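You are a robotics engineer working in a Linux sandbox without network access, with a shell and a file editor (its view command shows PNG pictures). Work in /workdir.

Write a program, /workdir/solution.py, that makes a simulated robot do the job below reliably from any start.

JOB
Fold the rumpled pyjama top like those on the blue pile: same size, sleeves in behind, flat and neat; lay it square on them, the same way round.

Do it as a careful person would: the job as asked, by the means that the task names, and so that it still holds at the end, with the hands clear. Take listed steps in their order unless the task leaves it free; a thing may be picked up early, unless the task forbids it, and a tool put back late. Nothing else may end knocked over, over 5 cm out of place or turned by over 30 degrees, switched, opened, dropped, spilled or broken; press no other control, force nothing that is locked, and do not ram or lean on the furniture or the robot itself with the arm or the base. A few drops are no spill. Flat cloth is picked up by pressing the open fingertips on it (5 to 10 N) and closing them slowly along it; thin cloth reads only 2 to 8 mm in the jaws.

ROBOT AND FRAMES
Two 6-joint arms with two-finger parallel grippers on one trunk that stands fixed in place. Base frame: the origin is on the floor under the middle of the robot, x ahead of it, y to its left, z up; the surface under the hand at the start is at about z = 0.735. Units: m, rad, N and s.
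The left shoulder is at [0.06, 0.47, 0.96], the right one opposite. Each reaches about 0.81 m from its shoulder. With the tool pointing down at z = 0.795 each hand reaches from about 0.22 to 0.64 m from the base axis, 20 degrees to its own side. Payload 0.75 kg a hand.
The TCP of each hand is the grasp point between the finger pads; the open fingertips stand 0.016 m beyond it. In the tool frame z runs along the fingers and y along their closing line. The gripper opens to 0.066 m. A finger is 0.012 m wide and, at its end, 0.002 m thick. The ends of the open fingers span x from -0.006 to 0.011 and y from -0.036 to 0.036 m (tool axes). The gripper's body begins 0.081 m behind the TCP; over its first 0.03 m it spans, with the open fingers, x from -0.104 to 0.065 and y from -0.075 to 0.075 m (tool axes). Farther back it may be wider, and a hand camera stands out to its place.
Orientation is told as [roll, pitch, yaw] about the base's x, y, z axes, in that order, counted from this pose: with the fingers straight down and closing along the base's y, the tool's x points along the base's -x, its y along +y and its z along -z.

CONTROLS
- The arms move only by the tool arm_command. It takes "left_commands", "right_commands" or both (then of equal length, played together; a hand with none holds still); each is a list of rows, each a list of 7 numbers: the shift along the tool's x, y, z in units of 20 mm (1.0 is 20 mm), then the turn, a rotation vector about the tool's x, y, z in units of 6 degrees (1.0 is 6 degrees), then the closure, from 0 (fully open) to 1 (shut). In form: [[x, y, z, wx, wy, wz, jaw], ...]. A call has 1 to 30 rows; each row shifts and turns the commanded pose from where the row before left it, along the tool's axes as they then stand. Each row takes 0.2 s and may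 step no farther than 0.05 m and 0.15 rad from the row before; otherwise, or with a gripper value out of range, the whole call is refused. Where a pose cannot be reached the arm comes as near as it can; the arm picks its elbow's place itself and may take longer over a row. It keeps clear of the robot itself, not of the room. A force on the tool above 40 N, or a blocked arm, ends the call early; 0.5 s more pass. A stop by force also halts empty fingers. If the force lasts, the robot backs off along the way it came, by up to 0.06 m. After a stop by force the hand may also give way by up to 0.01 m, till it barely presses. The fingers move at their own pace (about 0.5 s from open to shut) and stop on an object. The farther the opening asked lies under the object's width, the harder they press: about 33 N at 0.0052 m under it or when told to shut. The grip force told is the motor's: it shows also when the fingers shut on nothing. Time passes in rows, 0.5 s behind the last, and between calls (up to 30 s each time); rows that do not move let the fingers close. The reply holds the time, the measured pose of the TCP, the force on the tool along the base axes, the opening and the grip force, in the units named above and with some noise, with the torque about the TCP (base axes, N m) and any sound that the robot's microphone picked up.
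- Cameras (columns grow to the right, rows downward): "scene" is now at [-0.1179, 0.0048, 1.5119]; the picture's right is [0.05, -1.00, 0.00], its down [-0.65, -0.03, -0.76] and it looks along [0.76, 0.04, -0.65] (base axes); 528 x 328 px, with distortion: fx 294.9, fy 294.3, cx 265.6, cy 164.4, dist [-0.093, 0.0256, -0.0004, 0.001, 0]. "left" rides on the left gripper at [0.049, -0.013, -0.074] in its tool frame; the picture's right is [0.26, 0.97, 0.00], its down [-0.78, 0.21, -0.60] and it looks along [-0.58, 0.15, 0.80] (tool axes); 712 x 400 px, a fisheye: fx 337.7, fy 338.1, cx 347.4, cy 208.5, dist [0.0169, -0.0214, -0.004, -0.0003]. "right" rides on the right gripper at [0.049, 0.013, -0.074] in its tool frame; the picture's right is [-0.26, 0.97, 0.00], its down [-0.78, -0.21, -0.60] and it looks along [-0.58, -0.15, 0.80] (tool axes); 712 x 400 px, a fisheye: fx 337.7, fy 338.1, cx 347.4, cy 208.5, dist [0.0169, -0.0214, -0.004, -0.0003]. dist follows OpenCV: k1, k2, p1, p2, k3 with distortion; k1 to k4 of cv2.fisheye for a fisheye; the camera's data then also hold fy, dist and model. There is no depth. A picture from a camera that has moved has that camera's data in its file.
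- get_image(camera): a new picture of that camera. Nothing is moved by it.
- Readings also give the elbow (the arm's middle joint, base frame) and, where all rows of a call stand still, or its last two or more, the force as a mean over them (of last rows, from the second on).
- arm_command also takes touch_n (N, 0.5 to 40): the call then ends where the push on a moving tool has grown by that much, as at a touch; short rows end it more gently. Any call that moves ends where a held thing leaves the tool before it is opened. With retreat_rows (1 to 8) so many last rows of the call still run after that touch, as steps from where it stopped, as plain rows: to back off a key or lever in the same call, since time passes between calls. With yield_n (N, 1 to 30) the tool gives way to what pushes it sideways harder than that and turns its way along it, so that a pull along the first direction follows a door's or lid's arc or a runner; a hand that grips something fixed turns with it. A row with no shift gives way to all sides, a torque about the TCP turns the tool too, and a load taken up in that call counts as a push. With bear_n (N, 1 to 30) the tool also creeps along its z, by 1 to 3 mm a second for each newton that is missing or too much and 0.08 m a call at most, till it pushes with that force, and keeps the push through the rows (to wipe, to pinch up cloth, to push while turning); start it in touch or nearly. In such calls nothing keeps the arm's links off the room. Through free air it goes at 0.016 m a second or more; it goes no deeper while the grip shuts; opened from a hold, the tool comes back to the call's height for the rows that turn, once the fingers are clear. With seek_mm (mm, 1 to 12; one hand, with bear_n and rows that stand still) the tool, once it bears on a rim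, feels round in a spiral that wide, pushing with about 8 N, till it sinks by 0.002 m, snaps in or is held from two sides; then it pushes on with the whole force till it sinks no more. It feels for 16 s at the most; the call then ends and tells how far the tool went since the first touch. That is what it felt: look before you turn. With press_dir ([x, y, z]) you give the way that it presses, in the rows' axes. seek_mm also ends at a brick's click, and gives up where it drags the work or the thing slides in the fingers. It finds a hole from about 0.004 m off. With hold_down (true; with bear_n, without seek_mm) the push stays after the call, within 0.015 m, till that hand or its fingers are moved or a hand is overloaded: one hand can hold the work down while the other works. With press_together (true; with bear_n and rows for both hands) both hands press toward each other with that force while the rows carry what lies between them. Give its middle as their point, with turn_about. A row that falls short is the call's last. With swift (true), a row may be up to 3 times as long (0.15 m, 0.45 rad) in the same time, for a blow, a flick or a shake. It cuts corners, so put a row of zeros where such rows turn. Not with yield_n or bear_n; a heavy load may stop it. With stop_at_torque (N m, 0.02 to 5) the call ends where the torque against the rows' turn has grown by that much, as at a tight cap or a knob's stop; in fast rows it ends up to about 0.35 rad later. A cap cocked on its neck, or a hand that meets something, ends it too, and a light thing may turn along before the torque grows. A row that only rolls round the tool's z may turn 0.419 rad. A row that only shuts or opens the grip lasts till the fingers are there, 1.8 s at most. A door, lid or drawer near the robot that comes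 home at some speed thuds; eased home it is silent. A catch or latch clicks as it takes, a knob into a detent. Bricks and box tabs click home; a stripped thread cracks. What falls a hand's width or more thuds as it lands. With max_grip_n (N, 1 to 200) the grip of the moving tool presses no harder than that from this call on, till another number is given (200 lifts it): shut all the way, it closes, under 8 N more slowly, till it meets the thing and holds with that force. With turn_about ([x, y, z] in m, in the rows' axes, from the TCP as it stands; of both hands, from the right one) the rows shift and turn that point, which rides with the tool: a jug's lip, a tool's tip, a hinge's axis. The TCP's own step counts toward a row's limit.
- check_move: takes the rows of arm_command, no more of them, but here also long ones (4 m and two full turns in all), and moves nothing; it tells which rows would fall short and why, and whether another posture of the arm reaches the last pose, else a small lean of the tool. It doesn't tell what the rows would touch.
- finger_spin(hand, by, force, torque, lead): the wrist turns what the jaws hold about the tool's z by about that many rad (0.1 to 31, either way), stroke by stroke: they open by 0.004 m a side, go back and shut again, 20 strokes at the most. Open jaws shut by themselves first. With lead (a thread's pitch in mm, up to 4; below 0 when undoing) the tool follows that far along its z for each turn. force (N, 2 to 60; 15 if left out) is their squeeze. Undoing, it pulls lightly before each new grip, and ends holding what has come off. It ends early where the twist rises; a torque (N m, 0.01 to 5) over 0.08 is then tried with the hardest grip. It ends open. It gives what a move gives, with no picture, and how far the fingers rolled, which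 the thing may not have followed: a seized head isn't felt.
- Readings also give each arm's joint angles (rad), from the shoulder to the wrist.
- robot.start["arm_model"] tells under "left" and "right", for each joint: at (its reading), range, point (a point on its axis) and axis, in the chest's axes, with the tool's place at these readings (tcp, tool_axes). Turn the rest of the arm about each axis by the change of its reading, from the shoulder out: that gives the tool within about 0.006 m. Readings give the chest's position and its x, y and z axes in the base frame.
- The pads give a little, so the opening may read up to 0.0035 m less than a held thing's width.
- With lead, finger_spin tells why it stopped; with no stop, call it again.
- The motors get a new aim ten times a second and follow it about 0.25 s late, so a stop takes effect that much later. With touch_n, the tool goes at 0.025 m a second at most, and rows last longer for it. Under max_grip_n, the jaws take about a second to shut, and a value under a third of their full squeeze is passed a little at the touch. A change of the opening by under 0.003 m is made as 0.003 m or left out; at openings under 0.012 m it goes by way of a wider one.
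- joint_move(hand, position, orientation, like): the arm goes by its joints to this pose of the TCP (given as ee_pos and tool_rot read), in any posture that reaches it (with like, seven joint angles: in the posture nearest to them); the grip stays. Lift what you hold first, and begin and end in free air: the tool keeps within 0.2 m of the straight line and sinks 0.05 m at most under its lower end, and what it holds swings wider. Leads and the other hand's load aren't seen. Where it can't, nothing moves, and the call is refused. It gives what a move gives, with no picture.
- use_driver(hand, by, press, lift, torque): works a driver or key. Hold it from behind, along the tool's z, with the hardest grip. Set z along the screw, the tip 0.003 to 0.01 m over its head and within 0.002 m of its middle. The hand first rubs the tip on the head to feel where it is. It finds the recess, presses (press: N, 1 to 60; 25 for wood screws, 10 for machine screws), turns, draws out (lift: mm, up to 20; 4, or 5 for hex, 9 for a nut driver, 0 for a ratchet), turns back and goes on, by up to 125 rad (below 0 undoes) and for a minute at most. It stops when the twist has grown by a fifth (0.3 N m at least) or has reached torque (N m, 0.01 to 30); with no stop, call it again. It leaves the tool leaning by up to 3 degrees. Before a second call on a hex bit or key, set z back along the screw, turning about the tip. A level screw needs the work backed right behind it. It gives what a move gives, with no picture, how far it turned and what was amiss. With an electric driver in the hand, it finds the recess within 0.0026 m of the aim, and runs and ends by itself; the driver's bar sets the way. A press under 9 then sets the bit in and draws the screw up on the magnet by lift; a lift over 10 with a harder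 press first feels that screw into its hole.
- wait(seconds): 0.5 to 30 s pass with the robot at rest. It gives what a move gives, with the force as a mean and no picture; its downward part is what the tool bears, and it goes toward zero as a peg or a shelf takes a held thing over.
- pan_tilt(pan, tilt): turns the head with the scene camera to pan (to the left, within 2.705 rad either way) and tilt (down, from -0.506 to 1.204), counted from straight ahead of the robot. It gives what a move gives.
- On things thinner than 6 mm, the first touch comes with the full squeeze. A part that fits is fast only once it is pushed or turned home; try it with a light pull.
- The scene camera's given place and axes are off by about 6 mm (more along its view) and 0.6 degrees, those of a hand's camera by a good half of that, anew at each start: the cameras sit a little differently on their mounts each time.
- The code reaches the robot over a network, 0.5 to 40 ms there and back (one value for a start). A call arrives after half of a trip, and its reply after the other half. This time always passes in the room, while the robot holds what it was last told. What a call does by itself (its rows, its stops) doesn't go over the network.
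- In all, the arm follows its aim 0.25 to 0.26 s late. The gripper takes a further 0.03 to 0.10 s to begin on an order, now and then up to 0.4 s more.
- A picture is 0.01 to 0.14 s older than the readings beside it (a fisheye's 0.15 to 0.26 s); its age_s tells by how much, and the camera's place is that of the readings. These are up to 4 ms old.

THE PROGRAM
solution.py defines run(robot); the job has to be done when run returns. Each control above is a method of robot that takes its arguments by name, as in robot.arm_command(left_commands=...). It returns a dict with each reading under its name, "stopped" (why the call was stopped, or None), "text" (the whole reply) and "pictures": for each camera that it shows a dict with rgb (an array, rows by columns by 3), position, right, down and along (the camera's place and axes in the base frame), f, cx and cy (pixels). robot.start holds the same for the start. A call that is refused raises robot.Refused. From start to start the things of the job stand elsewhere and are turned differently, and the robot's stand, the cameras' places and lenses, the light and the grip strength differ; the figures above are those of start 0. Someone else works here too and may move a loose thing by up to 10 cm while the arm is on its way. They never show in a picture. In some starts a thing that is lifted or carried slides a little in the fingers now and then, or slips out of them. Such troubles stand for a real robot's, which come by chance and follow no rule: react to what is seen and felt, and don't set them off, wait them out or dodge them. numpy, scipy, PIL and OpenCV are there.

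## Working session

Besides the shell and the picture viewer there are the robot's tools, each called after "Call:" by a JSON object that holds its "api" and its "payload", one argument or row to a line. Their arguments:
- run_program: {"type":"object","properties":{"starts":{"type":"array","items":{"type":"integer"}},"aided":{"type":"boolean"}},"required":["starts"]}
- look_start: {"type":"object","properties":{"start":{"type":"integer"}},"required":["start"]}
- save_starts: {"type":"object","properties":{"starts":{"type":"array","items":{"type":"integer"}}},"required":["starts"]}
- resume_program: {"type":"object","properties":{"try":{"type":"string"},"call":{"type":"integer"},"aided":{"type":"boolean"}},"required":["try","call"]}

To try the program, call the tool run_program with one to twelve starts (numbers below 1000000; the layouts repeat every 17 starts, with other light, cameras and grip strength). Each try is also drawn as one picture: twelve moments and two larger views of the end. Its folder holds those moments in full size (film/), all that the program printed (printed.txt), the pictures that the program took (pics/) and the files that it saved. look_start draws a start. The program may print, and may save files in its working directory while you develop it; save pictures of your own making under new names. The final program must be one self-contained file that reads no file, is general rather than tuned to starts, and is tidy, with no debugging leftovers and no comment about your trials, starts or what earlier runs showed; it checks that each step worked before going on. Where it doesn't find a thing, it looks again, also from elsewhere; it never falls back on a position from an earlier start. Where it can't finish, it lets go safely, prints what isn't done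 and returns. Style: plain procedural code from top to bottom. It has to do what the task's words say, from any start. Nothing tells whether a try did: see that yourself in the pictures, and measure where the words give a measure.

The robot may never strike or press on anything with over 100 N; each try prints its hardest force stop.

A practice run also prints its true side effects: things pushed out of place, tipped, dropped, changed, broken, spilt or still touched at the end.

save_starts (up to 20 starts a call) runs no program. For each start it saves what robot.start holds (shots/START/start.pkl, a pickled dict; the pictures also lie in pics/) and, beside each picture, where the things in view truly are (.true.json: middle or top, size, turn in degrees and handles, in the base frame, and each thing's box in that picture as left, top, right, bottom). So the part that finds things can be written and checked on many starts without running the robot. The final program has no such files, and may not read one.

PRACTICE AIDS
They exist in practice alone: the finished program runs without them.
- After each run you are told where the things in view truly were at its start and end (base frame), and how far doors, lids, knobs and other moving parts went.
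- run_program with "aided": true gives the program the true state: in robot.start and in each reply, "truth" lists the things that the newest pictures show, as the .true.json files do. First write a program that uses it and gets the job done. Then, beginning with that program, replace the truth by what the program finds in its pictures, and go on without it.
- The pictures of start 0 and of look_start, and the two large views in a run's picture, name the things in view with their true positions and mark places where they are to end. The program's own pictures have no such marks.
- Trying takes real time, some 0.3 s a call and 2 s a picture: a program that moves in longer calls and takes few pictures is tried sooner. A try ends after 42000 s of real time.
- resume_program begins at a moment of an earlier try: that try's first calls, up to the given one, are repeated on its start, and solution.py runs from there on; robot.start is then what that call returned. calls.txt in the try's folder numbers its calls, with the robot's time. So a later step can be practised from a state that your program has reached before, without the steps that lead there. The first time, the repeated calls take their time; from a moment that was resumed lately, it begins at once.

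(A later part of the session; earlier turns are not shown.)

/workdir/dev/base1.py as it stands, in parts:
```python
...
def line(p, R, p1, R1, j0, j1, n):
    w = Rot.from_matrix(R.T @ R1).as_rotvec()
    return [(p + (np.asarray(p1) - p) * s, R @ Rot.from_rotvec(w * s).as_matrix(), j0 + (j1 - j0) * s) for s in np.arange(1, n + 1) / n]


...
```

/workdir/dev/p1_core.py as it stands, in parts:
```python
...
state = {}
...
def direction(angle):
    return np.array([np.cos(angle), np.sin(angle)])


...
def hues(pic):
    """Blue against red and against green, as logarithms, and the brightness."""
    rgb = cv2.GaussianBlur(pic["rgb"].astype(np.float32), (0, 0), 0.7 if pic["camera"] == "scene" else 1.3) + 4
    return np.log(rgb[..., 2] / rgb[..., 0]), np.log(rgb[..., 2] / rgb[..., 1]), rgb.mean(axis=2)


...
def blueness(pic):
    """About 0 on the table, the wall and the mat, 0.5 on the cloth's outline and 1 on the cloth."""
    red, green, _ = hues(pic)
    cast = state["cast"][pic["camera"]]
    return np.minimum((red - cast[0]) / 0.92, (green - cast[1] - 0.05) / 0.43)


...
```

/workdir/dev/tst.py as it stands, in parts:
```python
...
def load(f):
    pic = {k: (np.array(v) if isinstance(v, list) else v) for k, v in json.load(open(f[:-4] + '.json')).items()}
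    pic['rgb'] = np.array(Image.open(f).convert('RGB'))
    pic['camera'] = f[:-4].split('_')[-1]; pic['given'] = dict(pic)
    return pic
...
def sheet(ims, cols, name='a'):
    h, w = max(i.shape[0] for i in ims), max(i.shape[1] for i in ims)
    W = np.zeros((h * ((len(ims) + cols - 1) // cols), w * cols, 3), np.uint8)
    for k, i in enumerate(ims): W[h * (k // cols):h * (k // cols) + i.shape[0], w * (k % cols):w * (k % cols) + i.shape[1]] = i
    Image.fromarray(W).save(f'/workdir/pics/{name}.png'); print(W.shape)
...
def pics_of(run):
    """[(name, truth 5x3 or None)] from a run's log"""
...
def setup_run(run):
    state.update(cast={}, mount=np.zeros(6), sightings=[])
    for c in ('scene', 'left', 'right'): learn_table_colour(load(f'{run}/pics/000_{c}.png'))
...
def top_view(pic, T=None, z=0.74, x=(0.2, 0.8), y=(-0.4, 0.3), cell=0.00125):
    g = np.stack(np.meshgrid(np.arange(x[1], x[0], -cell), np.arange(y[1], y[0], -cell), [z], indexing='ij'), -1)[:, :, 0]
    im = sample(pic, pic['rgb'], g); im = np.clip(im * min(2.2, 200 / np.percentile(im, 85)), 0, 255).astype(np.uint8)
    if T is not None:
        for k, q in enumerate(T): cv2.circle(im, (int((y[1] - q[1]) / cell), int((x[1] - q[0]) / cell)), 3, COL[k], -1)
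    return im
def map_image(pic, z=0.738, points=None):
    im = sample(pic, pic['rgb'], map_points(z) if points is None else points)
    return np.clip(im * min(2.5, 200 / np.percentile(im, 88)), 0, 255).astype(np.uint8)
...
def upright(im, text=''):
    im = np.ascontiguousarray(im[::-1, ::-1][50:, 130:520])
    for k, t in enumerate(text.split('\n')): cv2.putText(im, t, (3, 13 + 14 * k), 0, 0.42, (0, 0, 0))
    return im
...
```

```bash
cd /workdir/dev; cat tst.py fake.py lg.sh grid.py mont.py x3.py; ls /workdir /workdir/runs /workdir/shots; nproc
```

```text
import sys, json, glob, pickle, numpy as np, cv2
from PIL import Image
np.set_printoptions(precision=3, suppress=True, linewidth=200)
for _f in sorted(glob.glob('/workdir/dev/p[0-9]_*.py')): exec(compile(open(_f).read(), _f, 'exec'))
def load(f):
    pic = {k: (np.array(v) if isinstance(v, list) else v) for k, v in json.load(open(f[:-4] + '.json')).items()}
    pic['rgb'] = np.array(Image.open(f).convert('RGB'))
    pic['camera'] = f[:-4].split('_')[-1]; pic['given'] = dict(pic)
    return pic
def setup(start):
    st = pickle.load(open(f'/workdir/shots/{start}/start.pkl', 'rb'))
    state.update(cast={}, mount=np.zeros(6), sightings=[])
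    P = {}
    for c, p in st['pictures'].items():
        P[c] = dict(p, camera=c); learn_table_colour(P[c])
    return P
def sheet(ims, cols, name='a'):
    h, w = max(i.shape[0] for i in ims), max(i.shape[1] for i in ims)
    W = np.zeros((h * ((len(ims) + cols - 1) // cols), w * cols, 3), np.uint8)
    for k, i in enumerate(ims): W[h * (k // cols):h * (k // cols) + i.shape[0], w * (k % cols):w * (k % cols) + i.shape[1]] = i
    Image.fromarray(W).save(f'/workdir/pics/{name}.png'); print(W.shape)
def outline(img, m, col=(255, 0, 0)):
    img = np.ascontiguousarray(img).astype(np.uint8)
    cv2.drawContours(img, cv2.findContours(m.astype(np.uint8), cv2.RETR_LIST, cv2.CHAIN_APPROX_NONE)[0], -1, col, 1)
    return img
import re, os
def pics_of(run):
    """[(name, truth 5x3 or None)] from a run's log"""
    out = []
    for l in open(run + '/log.txt'):
        m = re.search(r"pic \['(\w+)'\](.*)", l)
        if m:
            nums = [float(x) for x in re.findall(r'-?\d+\.?\d*', m.group(2))]
            out.append((m.group(1), np.array(nums[:15]).reshape(5, 3) if len(nums) >= 15 else None))
    return out
def setup_run(run):
    state.update(cast={}, mount=np.zeros(6), sightings=[])
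    for c in ('scene', 'left', 'right'): learn_table_colour(load(f'{run}/pics/000_{c}.png'))
COL = [(255,0,0),(255,128,0),(0,255,0),(255,255,0),(255,0,255)]
def marked(pic, T, gain=1.0):
    im = np.clip(pic['rgb'] * gain, 0, 255).astype(np.uint8).copy()
    if T is not None:
        for k, q in enumerate(project(pic, T)): cv2.circle(im, tuple(int(v) for v in q), 2 if pic['camera'] == 'scene' else 5, COL[k], -1)
    return im
def top_view(pic, T=None, z=0.74, x=(0.2, 0.8), y=(-0.4, 0.3), cell=0.00125):
    g = np.stack(np.meshgrid(np.arange(x[1], x[0], -cell), np.arange(y[1], y[0], -cell), [z], indexing='ij'), -1)[:, :, 0]
    im = sample(pic, pic['rgb'], g); im = np.clip(im * min(2.2, 200 / np.percentile(im, 85)), 0, 255).astype(np.uint8)
    if T is not None:
        for k, q in enumerate(T): cv2.circle(im, (int((y[1] - q[1]) / cell), int((x[1] - q[0]) / cell)), 3, COL[k], -1)
    return im
def map_image(pic, z=0.738, points=None):
    im = sample(pic, pic['rgb'], map_points(z) if points is None else points)
    return np.clip(im * min(2.5, 200 / np.percentile(im, 88)), 0, 255).astype(np.uint8)
def cellxy(p): return np.round((np.asarray(p)[..., ::-1] - MAP_XY[0, 0, ::-1]) / CELL).astype(np.int32)
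def draw_fit(im, fit, shape=None, col=(255, 0, 0)):
    half = np.array([p for p, _ in shape or OPEN_SHAPE])
    cv2.polylines(im, [cellxy(on_top(fit, np.vstack([half, half[::-1] * [-1, 1]])))], True, col, 1)
def upright(im, text=''):
    im = np.ascontiguousarray(im[::-1, ::-1][50:, 130:520])
    for k, t in enumerate(text.split('\n')): cv2.putText(im, t, (3, 13 + 14 * k), 0, 0.42, (0, 0, 0))
    return im
def shows(fit): return f"{fit['score']:.2f} s{fit['scale'].round(2)}\n" + '\n'.join(' '.join(f"{n[:3]}{fit['shows'].get((n, s), 0):.1f}" for n in ('neck', 'shoulder', 'sleeve', 'side', 'hem')) for s in (1, -1))
"""Kinematic stand-in for the robot: checks rows, reach and timing offline."""
import pickle, numpy as np
from scipy.spatial.transform import Rotation
DOWN = np.diag([-1.0, 1.0, -1.0])
class Fake:
    class Refused(Exception): pass
    def __init__(s, start=0):
        s.start = pickle.load(open(f'/workdir/shots/{start}/start.pkl', 'rb'))
        s.r = dict(s.start); s.t = 0
        s.P = {h: (np.array(s.start[h + '_ee_pos']), Rotation.from_euler('xyz', s.start[h + '_tool_rot']).as_matrix() @ DOWN) for h in ('left', 'right')}
        s.trace = []
    def arm_command(s, **k):
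        for h in s.P:
            rows = k.get(h + '_commands')
            if not rows: continue
            assert len(rows) <= 30
            p, R = s.P[h]
            for r in rows:
                d, w = np.array(r[:3]) * 0.02, np.array(r[3:6]) * np.radians(6)
                f = 3 if k.get('swift') else 1
                assert np.linalg.norm(d) <= 0.05 * f and np.linalg.norm(w) <= 0.15 * f and 0 <= r[6] <= 1, (d, w, r)
                p = p + R @ d; R = R @ Rotation.from_rotvec(w).as_matrix()
                sh = np.array([0.06, 0.47 if h == 'left' else -0.47, 0.96])
                assert np.linalg.norm(p - 0.2 * R[:, 2] - sh) < 0.595
                w = p - 0.2 * R[:, 2] - sh; d = np.linalg.norm(w); el = np.arcsin(w[2] / d); al = np.arccos(d / 0.606)
                u = w[:2] / np.linalg.norm(w[:2])
                elbow = sh + 0.306 * np.append(u * np.cos(el + al), np.sin(el + al))
                fore = (w + sh - elbow) / np.linalg.norm(w + sh - elbow)
                s.trace.append((h, s.t, *p, abs(elbow[1]), np.arccos(fore @ R[:, 2])))
            s.P[h] = p, R; n = len(rows)
            s.r[h + '_ee_pos'] = list(p); s.r[h + '_tool_rot'] = list(Rotation.from_matrix(R @ DOWN).as_euler('xyz'))
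            s.r[h + '_width'] = max(0.003, 0.066 * (1 - rows[-1][6]))
        s.t += 0.2 * n + 0.5
        s.r.update(t=s.t, stopped=None, text='')
        return dict(s.r)
    def pan_tilt(s, **k): s.t += 1; return dict(s.r)
    def get_image(s, camera): return dict(s.r, pictures=s.start['pictures'])
    def report(s):
        print('t', s.t, 'worst elbow', max(s.trace, key=lambda r: r[5]), '\nleast bend', min(s.trace, key=lambda r: r[6]))
#!/bin/bash
# lg.sh RUN START [from] [to] : compact log
sed -n "${3:-1},${4:-999}p" /workdir/runs/$(printf %03d $1)_start$2/log.txt | sed 's/\[ */[/g; s/ *\]/]/g; s/  */ /g; s/\.\]/]/g' | cut -c1-${W:-200}
# grid.py RUN camera first_index [count] [crop] [scale] : one row per start, pictures of that camera (with truth marks)
exec(open('/workdir/dev/tst.py').read())
run, cam, a = int(sys.argv[1]), sys.argv[2], int(sys.argv[3])
n = int(sys.argv[4]) if len(sys.argv) > 4 else 4
crop = list(map(int, sys.argv[5].split(','))) if len(sys.argv) > 5 and sys.argv[5] != '-' else [0, 0, 999, 999]
sc = float(sys.argv[6]) if len(sys.argv) > 6 else 1
ims = []
for r in sorted(glob.glob(f'/workdir/runs/{run:03d}_*')):
    if len(sys.argv) > 7 and r.split('start')[-1] not in sys.argv[7].split(','): continue
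    L = [(k, T) for k, T in pics_of(r) if (cam in k if cam != 'hand' else 'scene' not in k)][a:][:n]
    for k, T in L:
        p = load(f'{r}/pics/{k}.png'); im = marked(p, T, min(2.0, 190 / np.percentile(p['rgb'], 85)))
        if 'scene' not in k: im = im[::-1, ::-1]
        im = cv2.resize(np.ascontiguousarray(im[crop[1]:crop[3], crop[0]:crop[2]]), None, fx=sc, fy=sc, interpolation=cv2.INTER_CUBIC if sc > 1 else cv2.INTER_AREA)
        cv2.putText(im, r.split('start')[-1] + ' ' + k, (3, 14), 0, 0.45, (255, 0, 0)); ims.append(im)
    ims += [np.zeros((2, 2, 3), np.uint8)] * (n - len(L))
sheet(ims, int(os.environ.get('COLS', n)))
import sys, glob, os
from PIL import Image, ImageDraw
# usage: mont.py run cams first last [crop x0,y0,x1,y1] [scale] [cols]
run = sorted(glob.glob(f'/workdir/runs/{int(sys.argv[1]):03d}_*'))[0]
cams = sys.argv[2].split(',') if len(sys.argv) > 2 else ['scene']
a = int(sys.argv[3]) if len(sys.argv) > 3 else 1
b = int(sys.argv[4]) if len(sys.argv) > 4 else 9999
crop = tuple(map(int, sys.argv[5].split(','))) if len(sys.argv) > 5 and sys.argv[5] != '-' else None
sc = float(sys.argv[6]) if len(sys.argv) > 6 else 1
fs = [f for f in sorted(glob.glob(run + '/pics/*.png')) if a <= int(os.path.basename(f).split('_')[0]) <= b and any(c in os.path.basename(f) for c in cams)]
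ims = []
for f in fs:
    im = Image.open(f).convert('RGB')
    if 'scene' not in f: im = im.rotate(180)
    elif crop: im = im.crop(crop)
    s = sc if 'scene' in f or 'scene' not in cams else 0.75
    im = im.resize((int(im.width * s), int(im.height * s)), Image.LANCZOS)
    ImageDraw.Draw(im).text((2, 2), os.path.basename(f)[:-4], fill='yellow')
    ims.append(im)
w, h = max(i.width for i in ims), max(i.height for i in ims)
cols = int(sys.argv[7]) if len(sys.argv) > 7 else max(1, min(len(ims), 1650 // w))
W = Image.new('RGB', (w * cols, h * ((len(ims) + cols - 1) // cols)))
for i, im in enumerate(ims): W.paste(im, (w * (i % cols), h * (i // cols)))
W.save('/workdir/pics/a.png'); print(W.size, len(ims))


TRACE = ['pinch']
def run(robot):
    resume(robot, '011_start5')
    C = corners()
    v = unit(C[1] - C[0]); u = np.array([v[1], -v[0]])
    for across, inn, opening, force, pace in [(0.06, 0.015, 0.05, 7, 0.009), (0.2, 0.015, 0.05, 7, 0.004), (0.13, 0.015, 0.04, 4, 0.005), (0.06, 0.015, 0.06, 12, 0.005), (0.2, 0.003, 0.05, 7, 0.005)]:
        s = C[0] + inn * u + across * v
        ang = pinch_angles('left', s, heading(v))
        pinch({'left': (s, ang)}, opening, force, pace)
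        p = place('left').copy()
        follow({'left': (p + 0.075 * UP, ang)})
        picture('left')
        follow({'left': (p + 0.015 * UP, ang)}, {'left': (p + 0.015 * UP, ang, 0.2)}, {'left': (p + 0.08 * UP, ang)})
        picture('left')
    away(['left'])
    corners()
/workdir:
__pycache__
dev
pics
runs
shots
solution.py
start0

/workdir/runs:
002_start1
003_start0
004_start0
005_start0
006_start0
007_start0
008_start0
009_start0
009_start1
009_start2
009_start3
009_start4
009_start5
010_start0
010_start1
010_start10
010_start11
010_start2
010_start3
010_start4
010_start5
010_start6
010_start7
010_start8
010_start9
011_start0
011_start2
011_start4
011_start5
011_start6
011_start7
012_start5
013_start5

/workdir/shots:
0
1
10
11
12
13
14
15
16
2
3
4
5
6
7
8
9
2
```

View /workdir/start0/pics/000_scene.png

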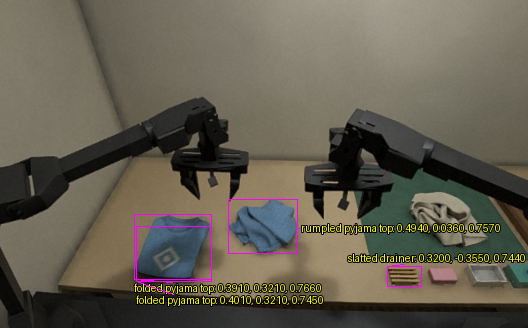

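```bash
cd /workdir/dev; python3 grid.py 11 scene 3 7 130,30,420,328 0.85 4,5,6,7; W=230 ./lg.sh 11 6
```

```text
(1012, 1722, 3)
 2.5 2 #1 9 l[0.239 0.499 1.03] e[-1. -1. -0] F[7. 0. 4] w66.1 q4=0.0 r[0.242 -0.5 1.032] e[2. -0. 2] F[9. -0. 6] w66.1 q4=0.0
 3.7 3 #3 pic ['003_scene'] [[0.399, -0.024, 0.738], [0.453, 0.006, 0.737], [0.483, -0.062, 0.736], [0.403, 0.114, 0.737]] [0.494, 0.036, 0.737] 0.22
 3.7 4 < find_pile (<pic>) -> {score:1.330, centre:[0.524 0.384], angle:-0.175}
 8.1 21 #4 17 r[0.448 -0.012 0.78] e[2. 0. 8] F[-9. -12. 5] w66.1 q4=-0.0
 10.5 107 #5 3 r[0.449 -0.011 0.777] e[3. 1. 5] F[5. 6. 3] w8.1 q4=-0.0
 13.9 196 #6 17 l[0.279 0.29 1.138] e[-11. 90. -42] F[6. -3. 2] w66.1 q4=0.0 r[0.432 -0.02 1.267] e[13. 10. -163] F[2. 3. 6] w7.9 q4=-0.0 !! the left upper arm leant on something, up to 33 N stopped in row 15 (left hand): the arm 
 13.9 196 < pick_heap () -> right
 15.1 218 #8 pic ['009_scene'] [[0.425, 0.008, 1.048], [0.452, -0.006, 1.142], [0.451, -0.048, 1.074], [0.421, 0.046, 0.978]] [0.492, 0.015, 1.078] 0.13
 15.1 218 < lowest_in_scene (right) -> ([-0.114 0. 1.522], [0.453 0.042 0.974])
 16.8 250 #9 6 l[0.325 0.217 1.05] e[-27. 65. 56] F[-1. 1. 6] w66.1 q4=-0.2 !! left hand out of reach, approached as far as the arm can: row 4 (row 4: the arm can't take that pose from this posture; short by 0.038 m and 0.052 rad)
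 16.8 251 #10 pic ['011_left'] [[0.425, 0.008, 1.048], [0.452, -0.006, 1.142], [0.451, -0.048, 1.074], [0.421, 0.048, 0.978]] [0.491, 0.014, 1.078] 0.13
 16.8 251 < lowest_from_hand (left, [-0.114 0. 1.522], [0.453 0.042 0.974], 0.100) -> [0.409 0.039 1.004]
 17.6 264 #11 5 l[0.325 0.216 1.049] e[-50. 134. 53] F[-2. 2. 5] w66.1 q4=-0.2 !! left hand out of reach, approached as far as the arm can: row 1 (row 1: the arm can't take that pose from this posture; short by 0.037 m and 0.052 r
 17.6 264 #12 pic ['013_left'] [[0.424, 0.008, 1.048], [0.452, -0.006, 1.142], [0.451, -0.048, 1.074], [0.421, 0.047, 0.978]] [0.491, 0.014, 1.078] 0.13
 17.6 264 < lowest_from_hand (left, [-0.114 0. 1.522], [0.409 0.039 1.004], 0.035) -> [0.408 0.039 1.004]
 20.0 315 #13 9 l[0.411 0.035 1.003] e[1. -0. -26] F[-1. -1. -8] w66.1 q4=0.0
 21.3 344 #14 1 l[0.41 0.034 1.004] e[-0. -1. -25] F[-0. -1. 0] w2.2 q4=0.0
 21.3 344 < take_lowest (right) -> 0.263
 23.0 386 #15 6 l[0.435 0.104 1.28] e[5. -8. -20] F[-0. -2. -5] w2.2 q4=-0.0 r[0.436 -0.105 1.283] e[6. 7. -17] F[11. 11. 9] w7.9 q4=0.0
 24.1 410 #16 1 r[0.436 -0.106 1.283] e[6. 6. -17] F[11. 11. 11] w65.9 q4=0.0
 27.9 475 #17 13 l[0.422 0.027 1.424] e[3. -3. -6] F[-10. 11. -14] w2.2 q4=-0.0 r[0.288 -0.204 1.003] e[-2. -4. 3] F[2. -1. 8] w65.9 q4=-0.0
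 27.9 476 #18 pic ['021_scene'] [[0.5, 0.059, 1.1], [0.422, -0.018, 0.924], [0.443, 0.003, 0.963], [0.441, 0.017, 1.404]] [0.515, 0.036, 1.194] 0.12
 27.9 476 < lowest_in_scene (left) -> ([-0.114 0. 1.522], [0.443 -0.025 0.914])
 29.2 495 #19 4 r[0.339 -0.143 0.929] e[-5. -5. -5] F[-8. -7. 5] w65.9 q4=-0.0
 29.2 496 #20 pic ['023_right'] [[0.497, 0.066, 1.1], [0.422, -0.009, 0.924], [0.442, 0.009, 0.962], [0.441, 0.017, 1.404]] [0.515, 0.037, 1.194] 0.12
 29.2 496 < lowest_from_hand (right, [-0.114 0. 1.522], [0.443 -0.025 0.914], 0.100) -> [0.417 -0.024 0.926]
 30.4 512 #21 3 r[0.379 -0.073 0.915] e[-3. -7. -3] F[-8. -10. 2] w65.9 q4=-0.0
 30.4 513 #22 pic ['025_right'] [[0.497, 0.068, 1.101], [0.416, -0.004, 0.925], [0.438, 0.014, 0.962], [0.441, 0.017, 1.404]] [0.514, 0.035, 1.194] 0.12
 30.4 513 < lowest_from_hand (right, [-0.114 0. 1.522], [0.417 -0.024 0.926], 0.035) -> [0.41 -0.023 0.925]
 32.0 531 #23 5 r[0.412 -0.021 0.921] e[-3. -8. -29] F[-2. -2. -8] w65.9 q4=-0.0
 33.1 544 #24 1 r[0.411 -0.021 0.92] e[-4. -8. -30] F[-0. -2. -8] w0.0 q4=0.0
 35.4 576 #25 9 r[0.288 -0.204 0.913] e[-2. -4. -7] F[6. 7. -9] w66.1 q4=-0.0
 35.4 577 #26 pic ['030_scene'] [[0.493, 0.071, 1.101], [0.413, -0.002, 0.925], [0.435, 0.017, 0.962], [0.441, 0.017, 1.404]] [0.513, 0.036, 1.193] 0.12
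 35.4 577 < lowest_in_scene (left) -> ([-0.114 0. 1.522], [0.442 -0.009 0.904])
 36.6 592 #27 3 r[0.344 -0.132 0.92] e[-2. -7. -4] F[-7. -8. 3] w66.1 q4=-0.0
 36.6 593 #28 pic ['032_right'] [[0.494, 0.07, 1.101], [0.412, -0.001, 0.925], [0.435, 0.018, 0.963], [0.441, 0.017, 1.404]] [0.513, 0.036, 1.194] 0.12
 36.6 593 < lowest_from_hand (right, [-0.114 0. 1.522], [0.442 -0.009 0.904], 0.100) -> [0.415 -0.008 0.929]
 37.7 604 #29 3 r[0.377 -0.059 0.915] e[-4. -7. -6] F[-6. -11. 4] w66.1 q4=0.0
 37.7 605 #30 pic ['034_right'] [[0.493, 0.071, 1.101], [0.413, -0.001, 0.925], [0.435, 0.017, 0.962], [0.441, 0.017, 1.404]] [0.512, 0.037, 1.194] 0.12
 37.7 605 < lowest_from_hand (right, [-0.114 0. 1.522], [0.415 -0.008 0.929], 0.035) -> [0.417 -0.009 0.929]
 39.3 620 #31 5 r[0.418 -0.004 0.931] e[-4. -6. -31] F[-1. -2. -8] w66.1 q4=0.0
 40.8 631 #32 1 r[0.418 -0.004 0.931] e[-5. -6. -30] F[-0. 1. -1] w1.1 q4=-0.0
 40.8 631 < take_lowest (left) -> 0.494
 43.9 659 #33 10 l[0.509 0.187 1.207] e[9. -7. -13] F[10. -7. 4] w2.2 q4=0.0 r[0.503 -0.311 1.201] e[3. 4. -19] F[-0. 1. -9] w1.1 q4=0.0
 43.9 659 #34 pic ['039_scene'] [[0.503, -0.089, 1.0], [0.5, -0.311, 1.201], [0.552, -0.181, 0.909], [0.522, 0.186, 1.183]] [0.542, 0.069, 0.987] 0.21
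 45.7 675 #35 6 l[0.66 0.191 1.078] e[-0. -4. -7] F[-15. 5. -4] w2.2 q4=0.0 r[0.658 -0.314 1.075] e[-2. 1. -10] F[-16. -4. -4] w1.1 q4=0.0
 48.7 706 #36 11 l[0.303 0.194 0.783] e[3. -1. 3] F[2. 0. 3] w2.2 q4=0.0 r[0.302 -0.317 0.784] e[2. -3. 4] F[3. 1. 4] w1.1 q4=-0.0
 49.9 718 #37 1 l[0.302 0.194 0.781] e[2. 0. 1] F[-0. 0. 4] w45.7 q4=-0.0 r[0.301 -0.318 0.783] e[1. -3. 3] F[1. 2. 5] w46.4 q4=-0.0
 52.8 720 #38 12 l[0.241 0.499 1.022] e[2. -1. -8] F[3. -1. -6] w65.9 q4=0.0 r[0.238 -0.503 1.026] e[-2. -3. -4] F[1. 1. -8] w64.4 q4=0.0
 54.0 721 #40 pic ['046_scene'] [[0.455, -0.086, 0.737], [0.303, -0.314, 0.737], [0.613, -0.176, 0.744], [0.301, 0.2, 0.743]] [0.531, 0.072, 0.737] 0.75
 54.0 722 < find_pile (<pic>) -> {score:1.332, centre:[0.524 0.384], angle:-0.175}
 54.0 722 pair [2, 1] {'left': (array([0.592, -0.162]), None), 'right': (array([0.317, -0.293]), array([-0. , 0. , -1.206]))}
 54.0 722 Traceback (most recent call last):
 File "solution.py", line 591, in run
 _run(_Spy(robot))
 ~~~~^^^^^^^^^^^^^
 File "solution.py", line 533, in run
 pinch(goals)
 ~~~~~^^^^^^^
 File "solution.py", line 561, in g
 r = f(*a, **k)
 File "solution.py", line 480, in pinch
 follow({hand: (over(hand, *goal, 0.12), goal[1], jaw) for hand, goal in goals.items()},
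 ~~~~^^^^^^^^^^^^^^^^^^^
 File "solution.py", line 474, in over
 return point - tool_axes(hand, point, angles) @ FINGERTIP
 ~~~~~~~~~^^^^^^^^^^^^^^^^^^^^^
 File "solution.py", line 54, in tool_axes
 tilt, lean, twist = angles
 ^^^^^^^^^^^^^^^^^
TypeError: cannot unpack non-iterable NoneType object
```

View /workdir/pics/a.png

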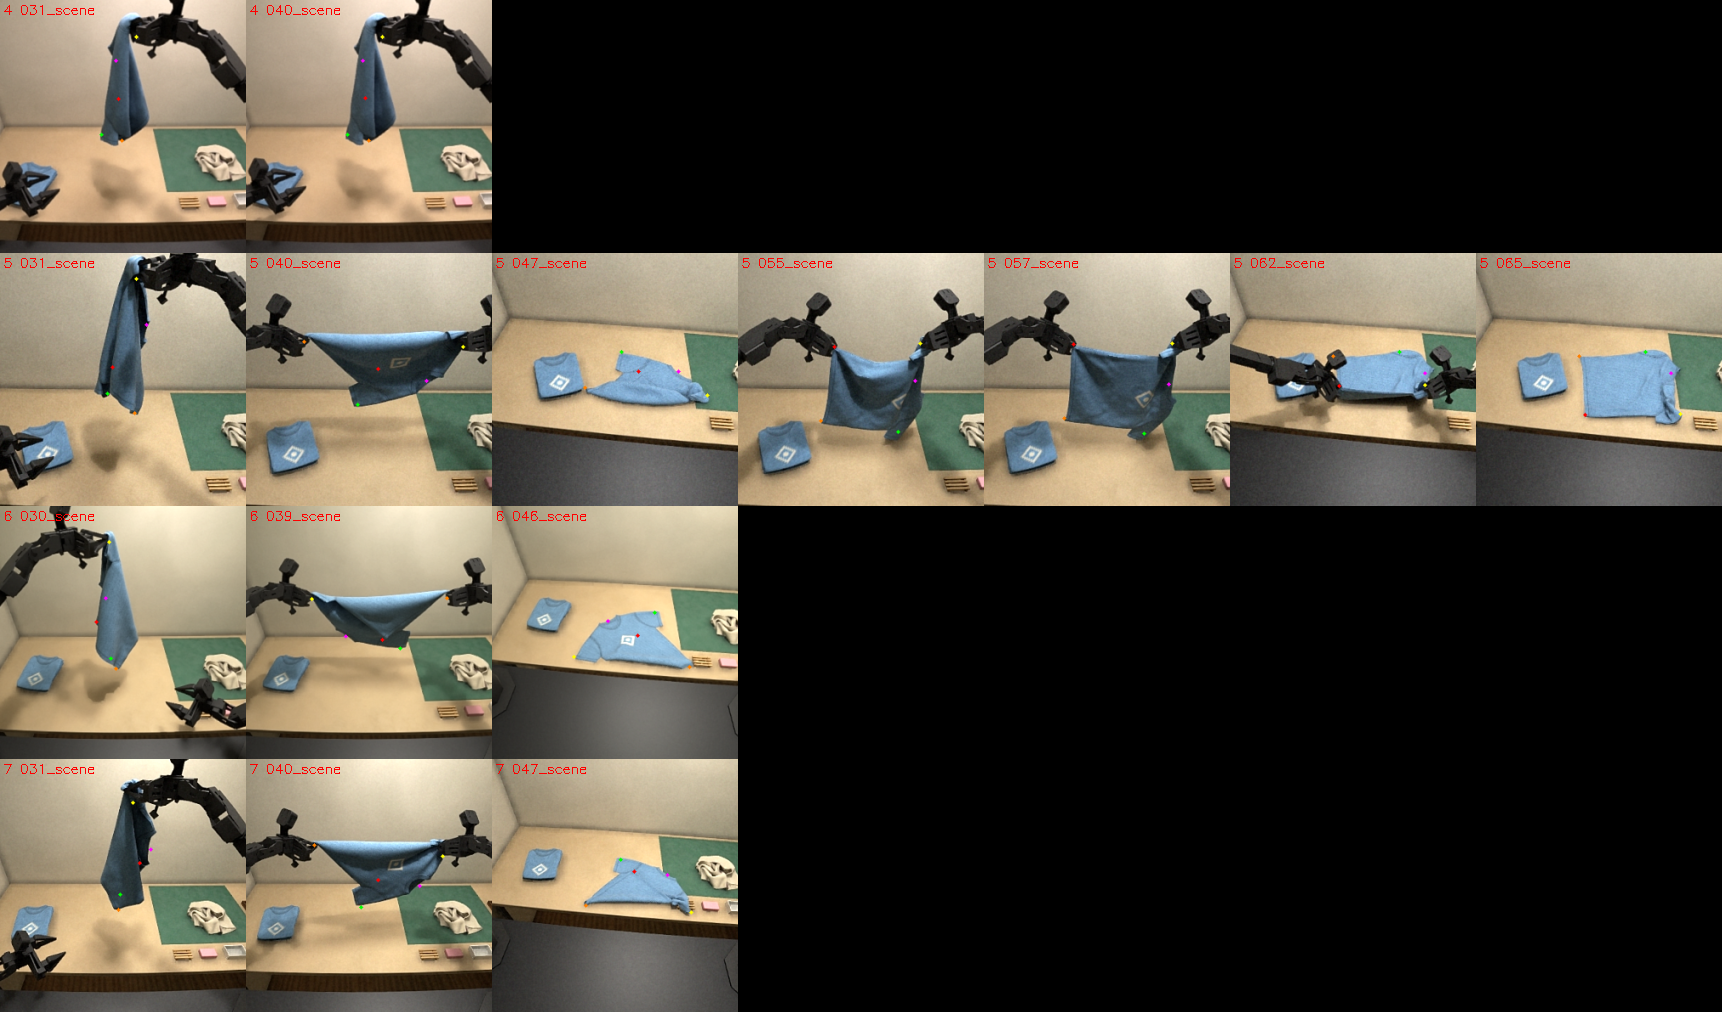

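```bash
cd /workdir/dev; cat > /tmp/t.py <<'E'
exec(open('/workdir/dev/tst.py').read())
ims=[]
setup_run('/workdir/runs/011_start5')
print(state['cast'])
for r in ('012','013'):
    L=[(k,T) for k,T in pics_of(f'/workdir/runs/{r}_start5')]
    print([k for k,_ in L])
run='/workdir/runs/013_start5'
L=[k for k,_ in pics_of(run) if 'left' in k]
for k in (L[1],L[3],L[5]):
    p=load(f'{run}/pics/{k}.png')
    ims.append(cv2.resize(p['rgb'][::-1,::-1],None,fx=.7,fy=.7))
    b=np.clip(blueness(p),-0.2,1.2)
    ims.append(cv2.resize(cv2.applyColorMap(((b+.2)/1.4*255).astype(np.uint8),cv2.COLORMAP_JET)[::-1,::-1,::-1],None,fx=.7,fy=.7))
    ims.append(upright(map_image(p))[:280])
sheet(ims,3)
E
python3 /tmp/t.py
```

```text
{'scene': array([-0.406, -0.263], dtype=float32), 'left': array([-0.358, -0.242], dtype=float32), 'right': array([-0.359, -0.237], dtype=float32)}
['071_scene', '077_scene', '078_left', '079_right', '081_scene', '082_left', '083_right', '086_left', '087_right', '090_scene']
['072_scene', '078_left', '081_left', '087_left', '089_left', '095_left', '097_left', '103_left', '105_left', '111_left', '113_left', '115_scene']
(840, 1494, 3)
```

View /workdir/pics/a.png

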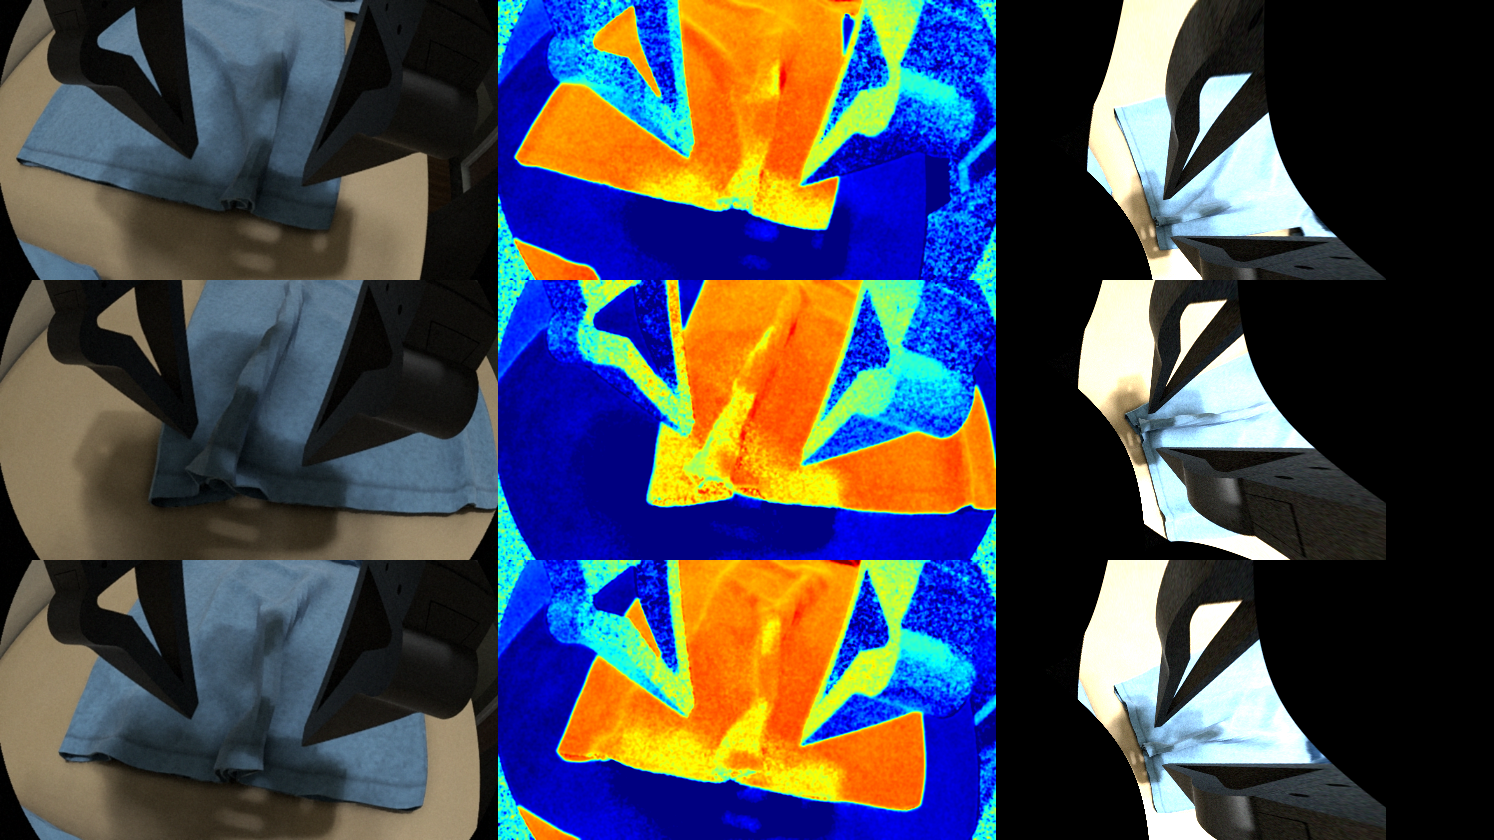

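```bash
cd /workdir/dev; cat > /tmp/t.py <<'E'
exec(open('/workdir/dev/tst.py').read())
st = pickle.load(open('/workdir/shots/0/start.pkl','rb'))
am=st['arm_model']['left']
print(am if not isinstance(am,dict) else {k:v for k,v in am.items()})
ims=[]
for s,k in ((5,'040'),(6,'039'),(7,'040')):
    run=f'/workdir/runs/011_start{s}'; setup_run(run)
    p=load(f'{run}/pics/{k}_scene.png')
    r,g,l=hues(p); r=r-state['cast']['scene'][0]; g=g-state['cast']['scene'][1]
    ims.append(p['rgb'])
    for b in (r/0.92,(g-0.05)/0.43):
        ims.append(cv2.applyColorMap((np.clip((b+.2)/1.4,0,1)*255).astype(np.uint8),cv2.COLORMAP_JET)[...,::-1])
for s,k in ((5,'065'),(7,'047'),(6,'046')):
    run=f'/workdir/runs/011_start{s}'; setup_run(run)
    p=load(f'{run}/pics/{k}_scene.png')
    im=top_view(p,None,0.735,(0.1,0.92),(-0.5,0.82),0.0025)
    for y in (0.5,0.6,0.7): cv2.line(im,(int((0.82-y)/0.0025),0),(int((0.82-y)/0.0025),400),(255,0,0))
    ims.append(im)
sheet(ims,3)
E
python3 /tmp/t.py
```

```text
{'at': [0.89047, 0.21398, 0.0, 1.29381, 0.00035, 1.64864, 0.8882], 'range': [[-3.05433, 3.05433], [-1.81514, 1.22173], [0.0, 0.0], [0.03491, 3.10669], [-3.05433, 3.05433], [-1.8326, 2.19911], [-3.05433, 3.05433]], 'point': [[0.06, 0.47, -0.0481], [0.06, 0.47, 0.0], [0.06, 0.47, 0.0], [0.1367, 0.3752, 0.2805], [0.2623, 0.2201, 0.2931], [0.3251, 0.1425, 0.2994], [0.324, 0.1437, 0.1946]], 'axis': [[0.0, 0.0, -1.0], [0.7773, 0.6291, 0.0], [0.0, 0.0, 0.0], [0.7773, 0.6291, 0.0], [-0.6279, 0.7758, -0.0629], [0.7773, 0.6291, -0.0003], [0.0096, -0.0114, 0.9999]], 'slides': [False, False, False, False, False, False, False], 'tcp': [0.3232, 0.1448, 0.0996], 'tool_axes': [[-1.0, 0.0013, 0.0088], [0.0014, 0.9999, 0.0114], [-0.0088, 0.0114, -0.9999]]}
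(1312, 1584, 3)
```

View /workdir/pics/a.png

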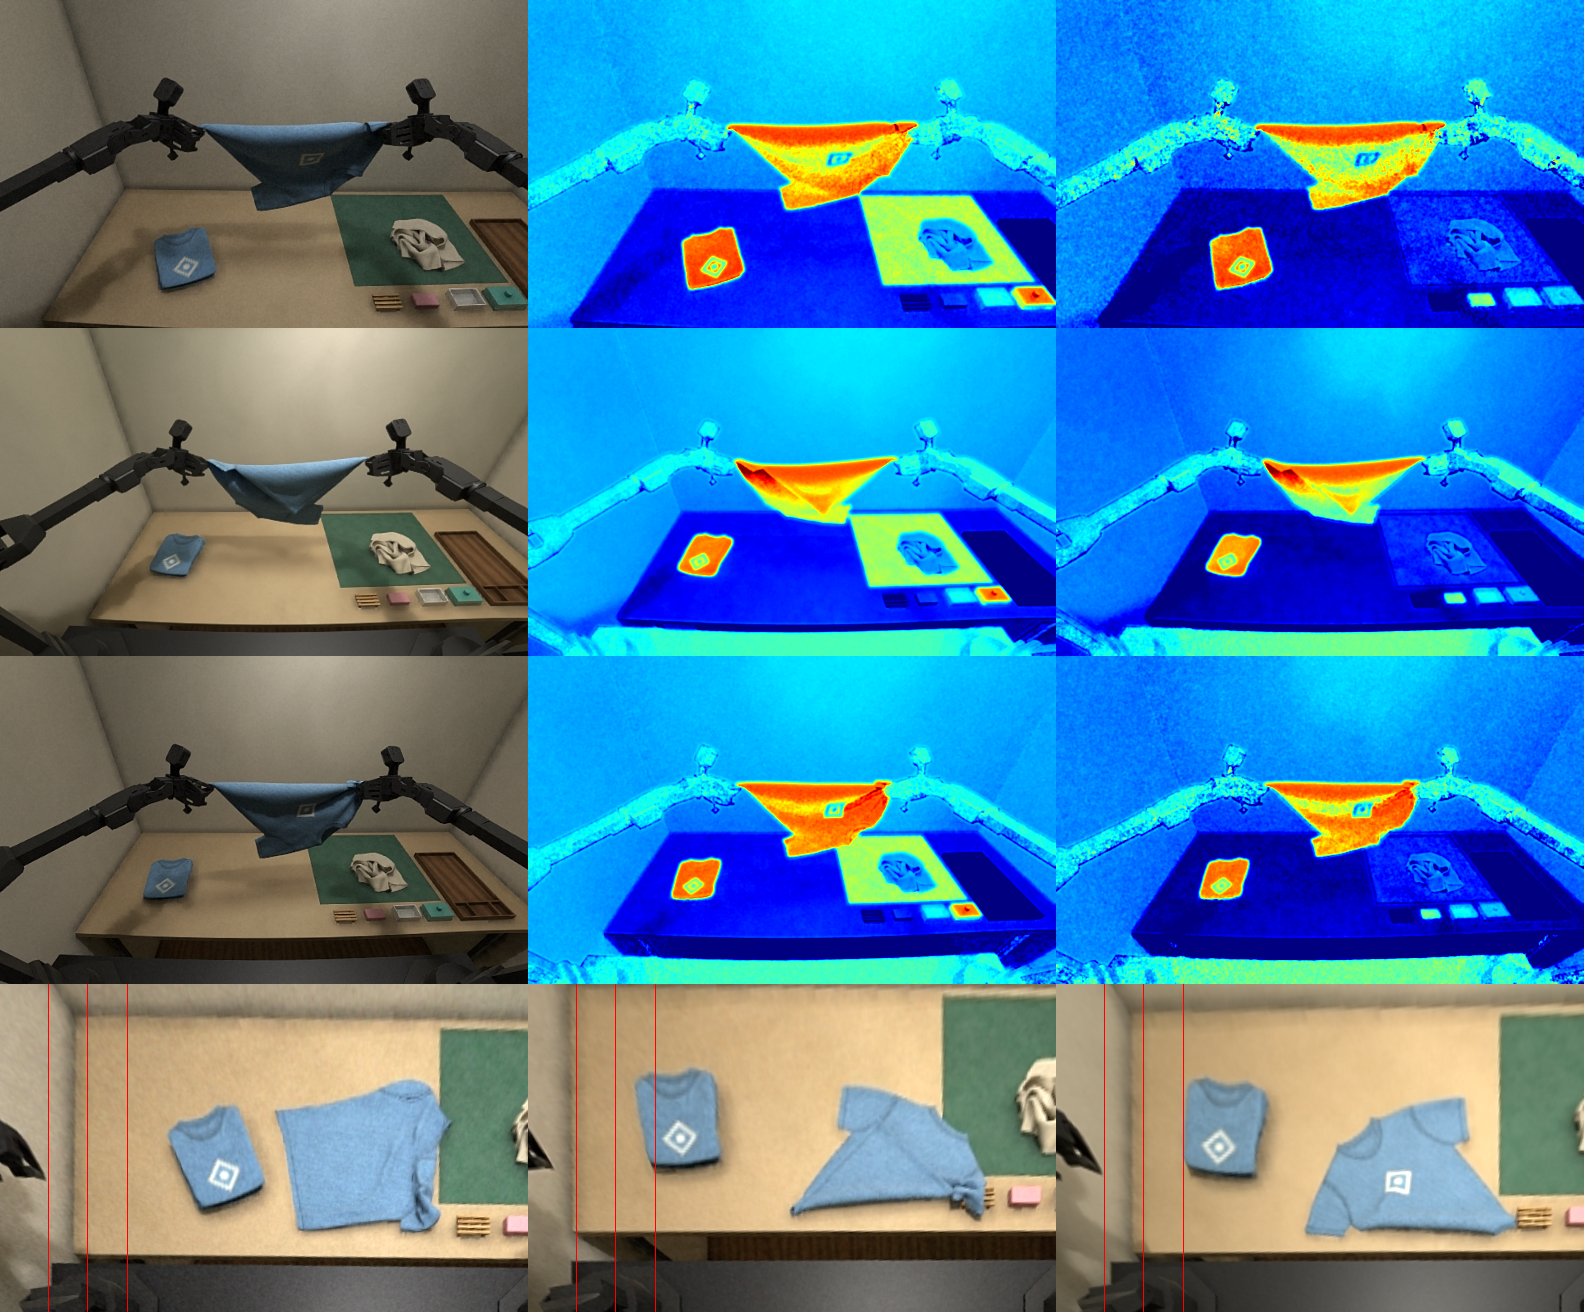

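```bash
cd /workdir/dev; cat > /tmp/t.py <<'E'
exec(open('/workdir/dev/tst.py').read())
for s in range(17):
    T=json.load(open(glob.glob(f'/workdir/shots/{s}/pics/*scene.true.json')[0]))
    T=T if isinstance(T,list) else T.get('things',T)
    if s==0: print([t for t in T if 'pyjama' in t['name']])
    P=[t for t in T if t['name'].startswith('folded py')]
    H=[t for t in T if t['name'].startswith('rumpled py')][0]
    key=[k for k in H if k in ('middle','top','position')][0]
    h=np.array(H[key])
    print(s,'heap',h[:2],'Lrad %.2f'%np.linalg.norm(h[:2]-[.06,.47]),[ (np.array(t[key]),t.get('turn',t.get('turn_deg',t.get('yaw_deg')))) for t in P])
E
python3 /tmp/t.py
```

```text
[{'name': 'rumpled pyjama top', 'centre': [0.494, 0.036, 0.757], 'corners': [[0.384, 0.057, 0.75], [0.465, -0.055, 0.751], [0.605, 0.029, 0.745], [0.482, 0.164, 0.74]], 'top_z': 0.8, 'own_corners': [[0.439, 0.031, 0.738], [0.5, 0.04, 0.737], [0.504, -0.034, 0.736], [0.492, 0.159, 0.737]], 'lies_open': 0.22, 'neck': [0.549, 0.053, 0.737], 'box': [228, 199, 297, 253]}, {'name': 'folded pyjama top', 'centre': [0.391, 0.321, 0.766], 'size': [0.189, 0.229, 0.021], 'yaw': -93.0, 'tilt': 0, 'foot_top_z': [0.756, 0.777], 'box': [134, 214, 211, 279]}, {'name': 'folded pyjama top', 'centre': [0.401, 0.321, 0.745], 'size': [0.189, 0.229, 0.021], 'yaw': -95.0, 'tilt': 0, 'foot_top_z': [0.733, 0.757], 'box': [136, 226, 211, 281]}]Traceback (most recent call last):
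  File "/tmp/t.py", line 8, in <module>
    key=[k for k in H if k in ('middle','top','position')][0]
        ~~~~~~~~~~~~~~~~~~~~~~~~~~~~~~~~~~~~~~~~~~~~~~~~~~^^^
IndexError: list index out of range
```

```bash
cd /workdir/dev; cat > /tmp/t.py <<'E'
exec(open('/workdir/dev/tst.py').read())
for s in range(17):
    T=json.load(open(glob.glob(f'/workdir/shots/{s}/pics/*scene.true.json')[0]))
    T=T if isinstance(T,list) else T.get('things',T)
    P=[t for t in T if t['name'].startswith('folded py')]
    H=[t for t in T if t['name'].startswith('rumpled py')][0]
    h=np.array(H['centre'])
    c=np.array(P[0]['centre'][:2]); a=np.radians(P[0]['yaw']+90)
    cs=[c+i*0.1145*direction(a)+j*0.0945*direction(a+np.pi/2) for i in (1,-1) for j in (1,-1)]
    print(s,'heap',h[:2],'Lrad %.2f'%np.linalg.norm(h[:2]-[.06,.47]),'pile',c,round(P[0]['yaw']+90),'low',np.array(P[-1]['centre'][:2])-c,round(P[-1]['yaw']-P[0]['yaw']),'corner',min(cs,key=lambda p:p[1]), len(P))
E
python3 /tmp/t.py
```

```text
0 heap [0.494 0.036] Lrad 0.61 pile [0.391 0.321] -3 low [0.01 0.  ] -2 corner [0.5   0.221] 2
1 heap [0.464 0.088] Lrad 0.56 pile [0.54  0.405] -4 low [ 0.01  -0.001] -3 corner [0.648 0.303] 2
2 heap [0.485 0.059] Lrad 0.59 pile [0.451 0.435] -30 low [0.008 0.003] -3 corner [0.503 0.296] 2
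3 heap [0.435 0.043] Lrad 0.57 pile [0.432 0.344] 4 low [0.012 0.006] -3 corner [0.324 0.242] 2
4 heap [0.501 0.026] Lrad 0.63 pile [0.461 0.381] -14 low [ 0.01  -0.001] -3 corner [0.549 0.262] 2
5 heap [0.477 0.055] Lrad 0.59 pile [0.475 0.272] 23 low [0.007 0.008] -3 corner [0.407 0.14 ] 2
6 heap [0.449 0.   ] Lrad 0.61 pile [0.535 0.391] -6 low [ 0.01  -0.003] -3 corner [0.639 0.285] 2Traceback (most recent call last):
  File "/tmp/t.py", line 8, in <module>
    c=np.array(P[0]['centre'][:2]); a=np.radians(P[0]['yaw']+90)
               ~^^^
IndexError: list index out of range
```

```bash
cd /workdir/dev; sed -i "s/    c=np.array(P\[0\]/    if not P: print(s,'heap',h[:2]); continue\n    c=np.array(P[0]/" /tmp/t.py; python3 /tmp/t.py | tail -10
```

```text
7 heap [0.516 0.121]
8 heap [0.477 0.047] Lrad 0.59 pile [0.456 0.407] 0 low [0.01  0.003] -2 corner [0.571 0.312] 2
9 heap [ 0.492 -0.029] Lrad 0.66 pile [0.516 0.431] -13 low [ 0.009 -0.001] -2 corner [0.606 0.313] 2
10 heap [ 0.475 -0.005] Lrad 0.63 pile [0.478 0.344] 31 low [0.006 0.005] -2 corner [0.429 0.204] 2
11 heap [ 0.442 -0.031] Lrad 0.63 pile [0.459 0.335] -6 low [ 0.01  -0.002] -2 corner [0.563 0.229] 2
12 heap [ 0.452 -0.024] Lrad 0.63 pile [0.488 0.314] -26 low [0.009 0.004] -3 corner [0.549 0.179] 2
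13 heap [ 0.511 -0.015] Lrad 0.66 pile [0.583 0.31 ] 32 low [0.005 0.005] -2 corner [0.536 0.169] 2
14 heap [ 0.478 -0.007] Lrad 0.63 pile [0.562 0.396] 7 low [0.012 0.009] -3 corner [0.46  0.288] 2
15 heap [ 0.45  -0.022] Lrad 0.63 pile [0.577 0.291] -19 low [0.009 0.003] -3 corner [0.654 0.164] 2
16 heap [0.453 0.066] Lrad 0.56 pile [0.537 0.362] -14 low [0.01 0.  ] -2 corner [0.625 0.243] 2
```

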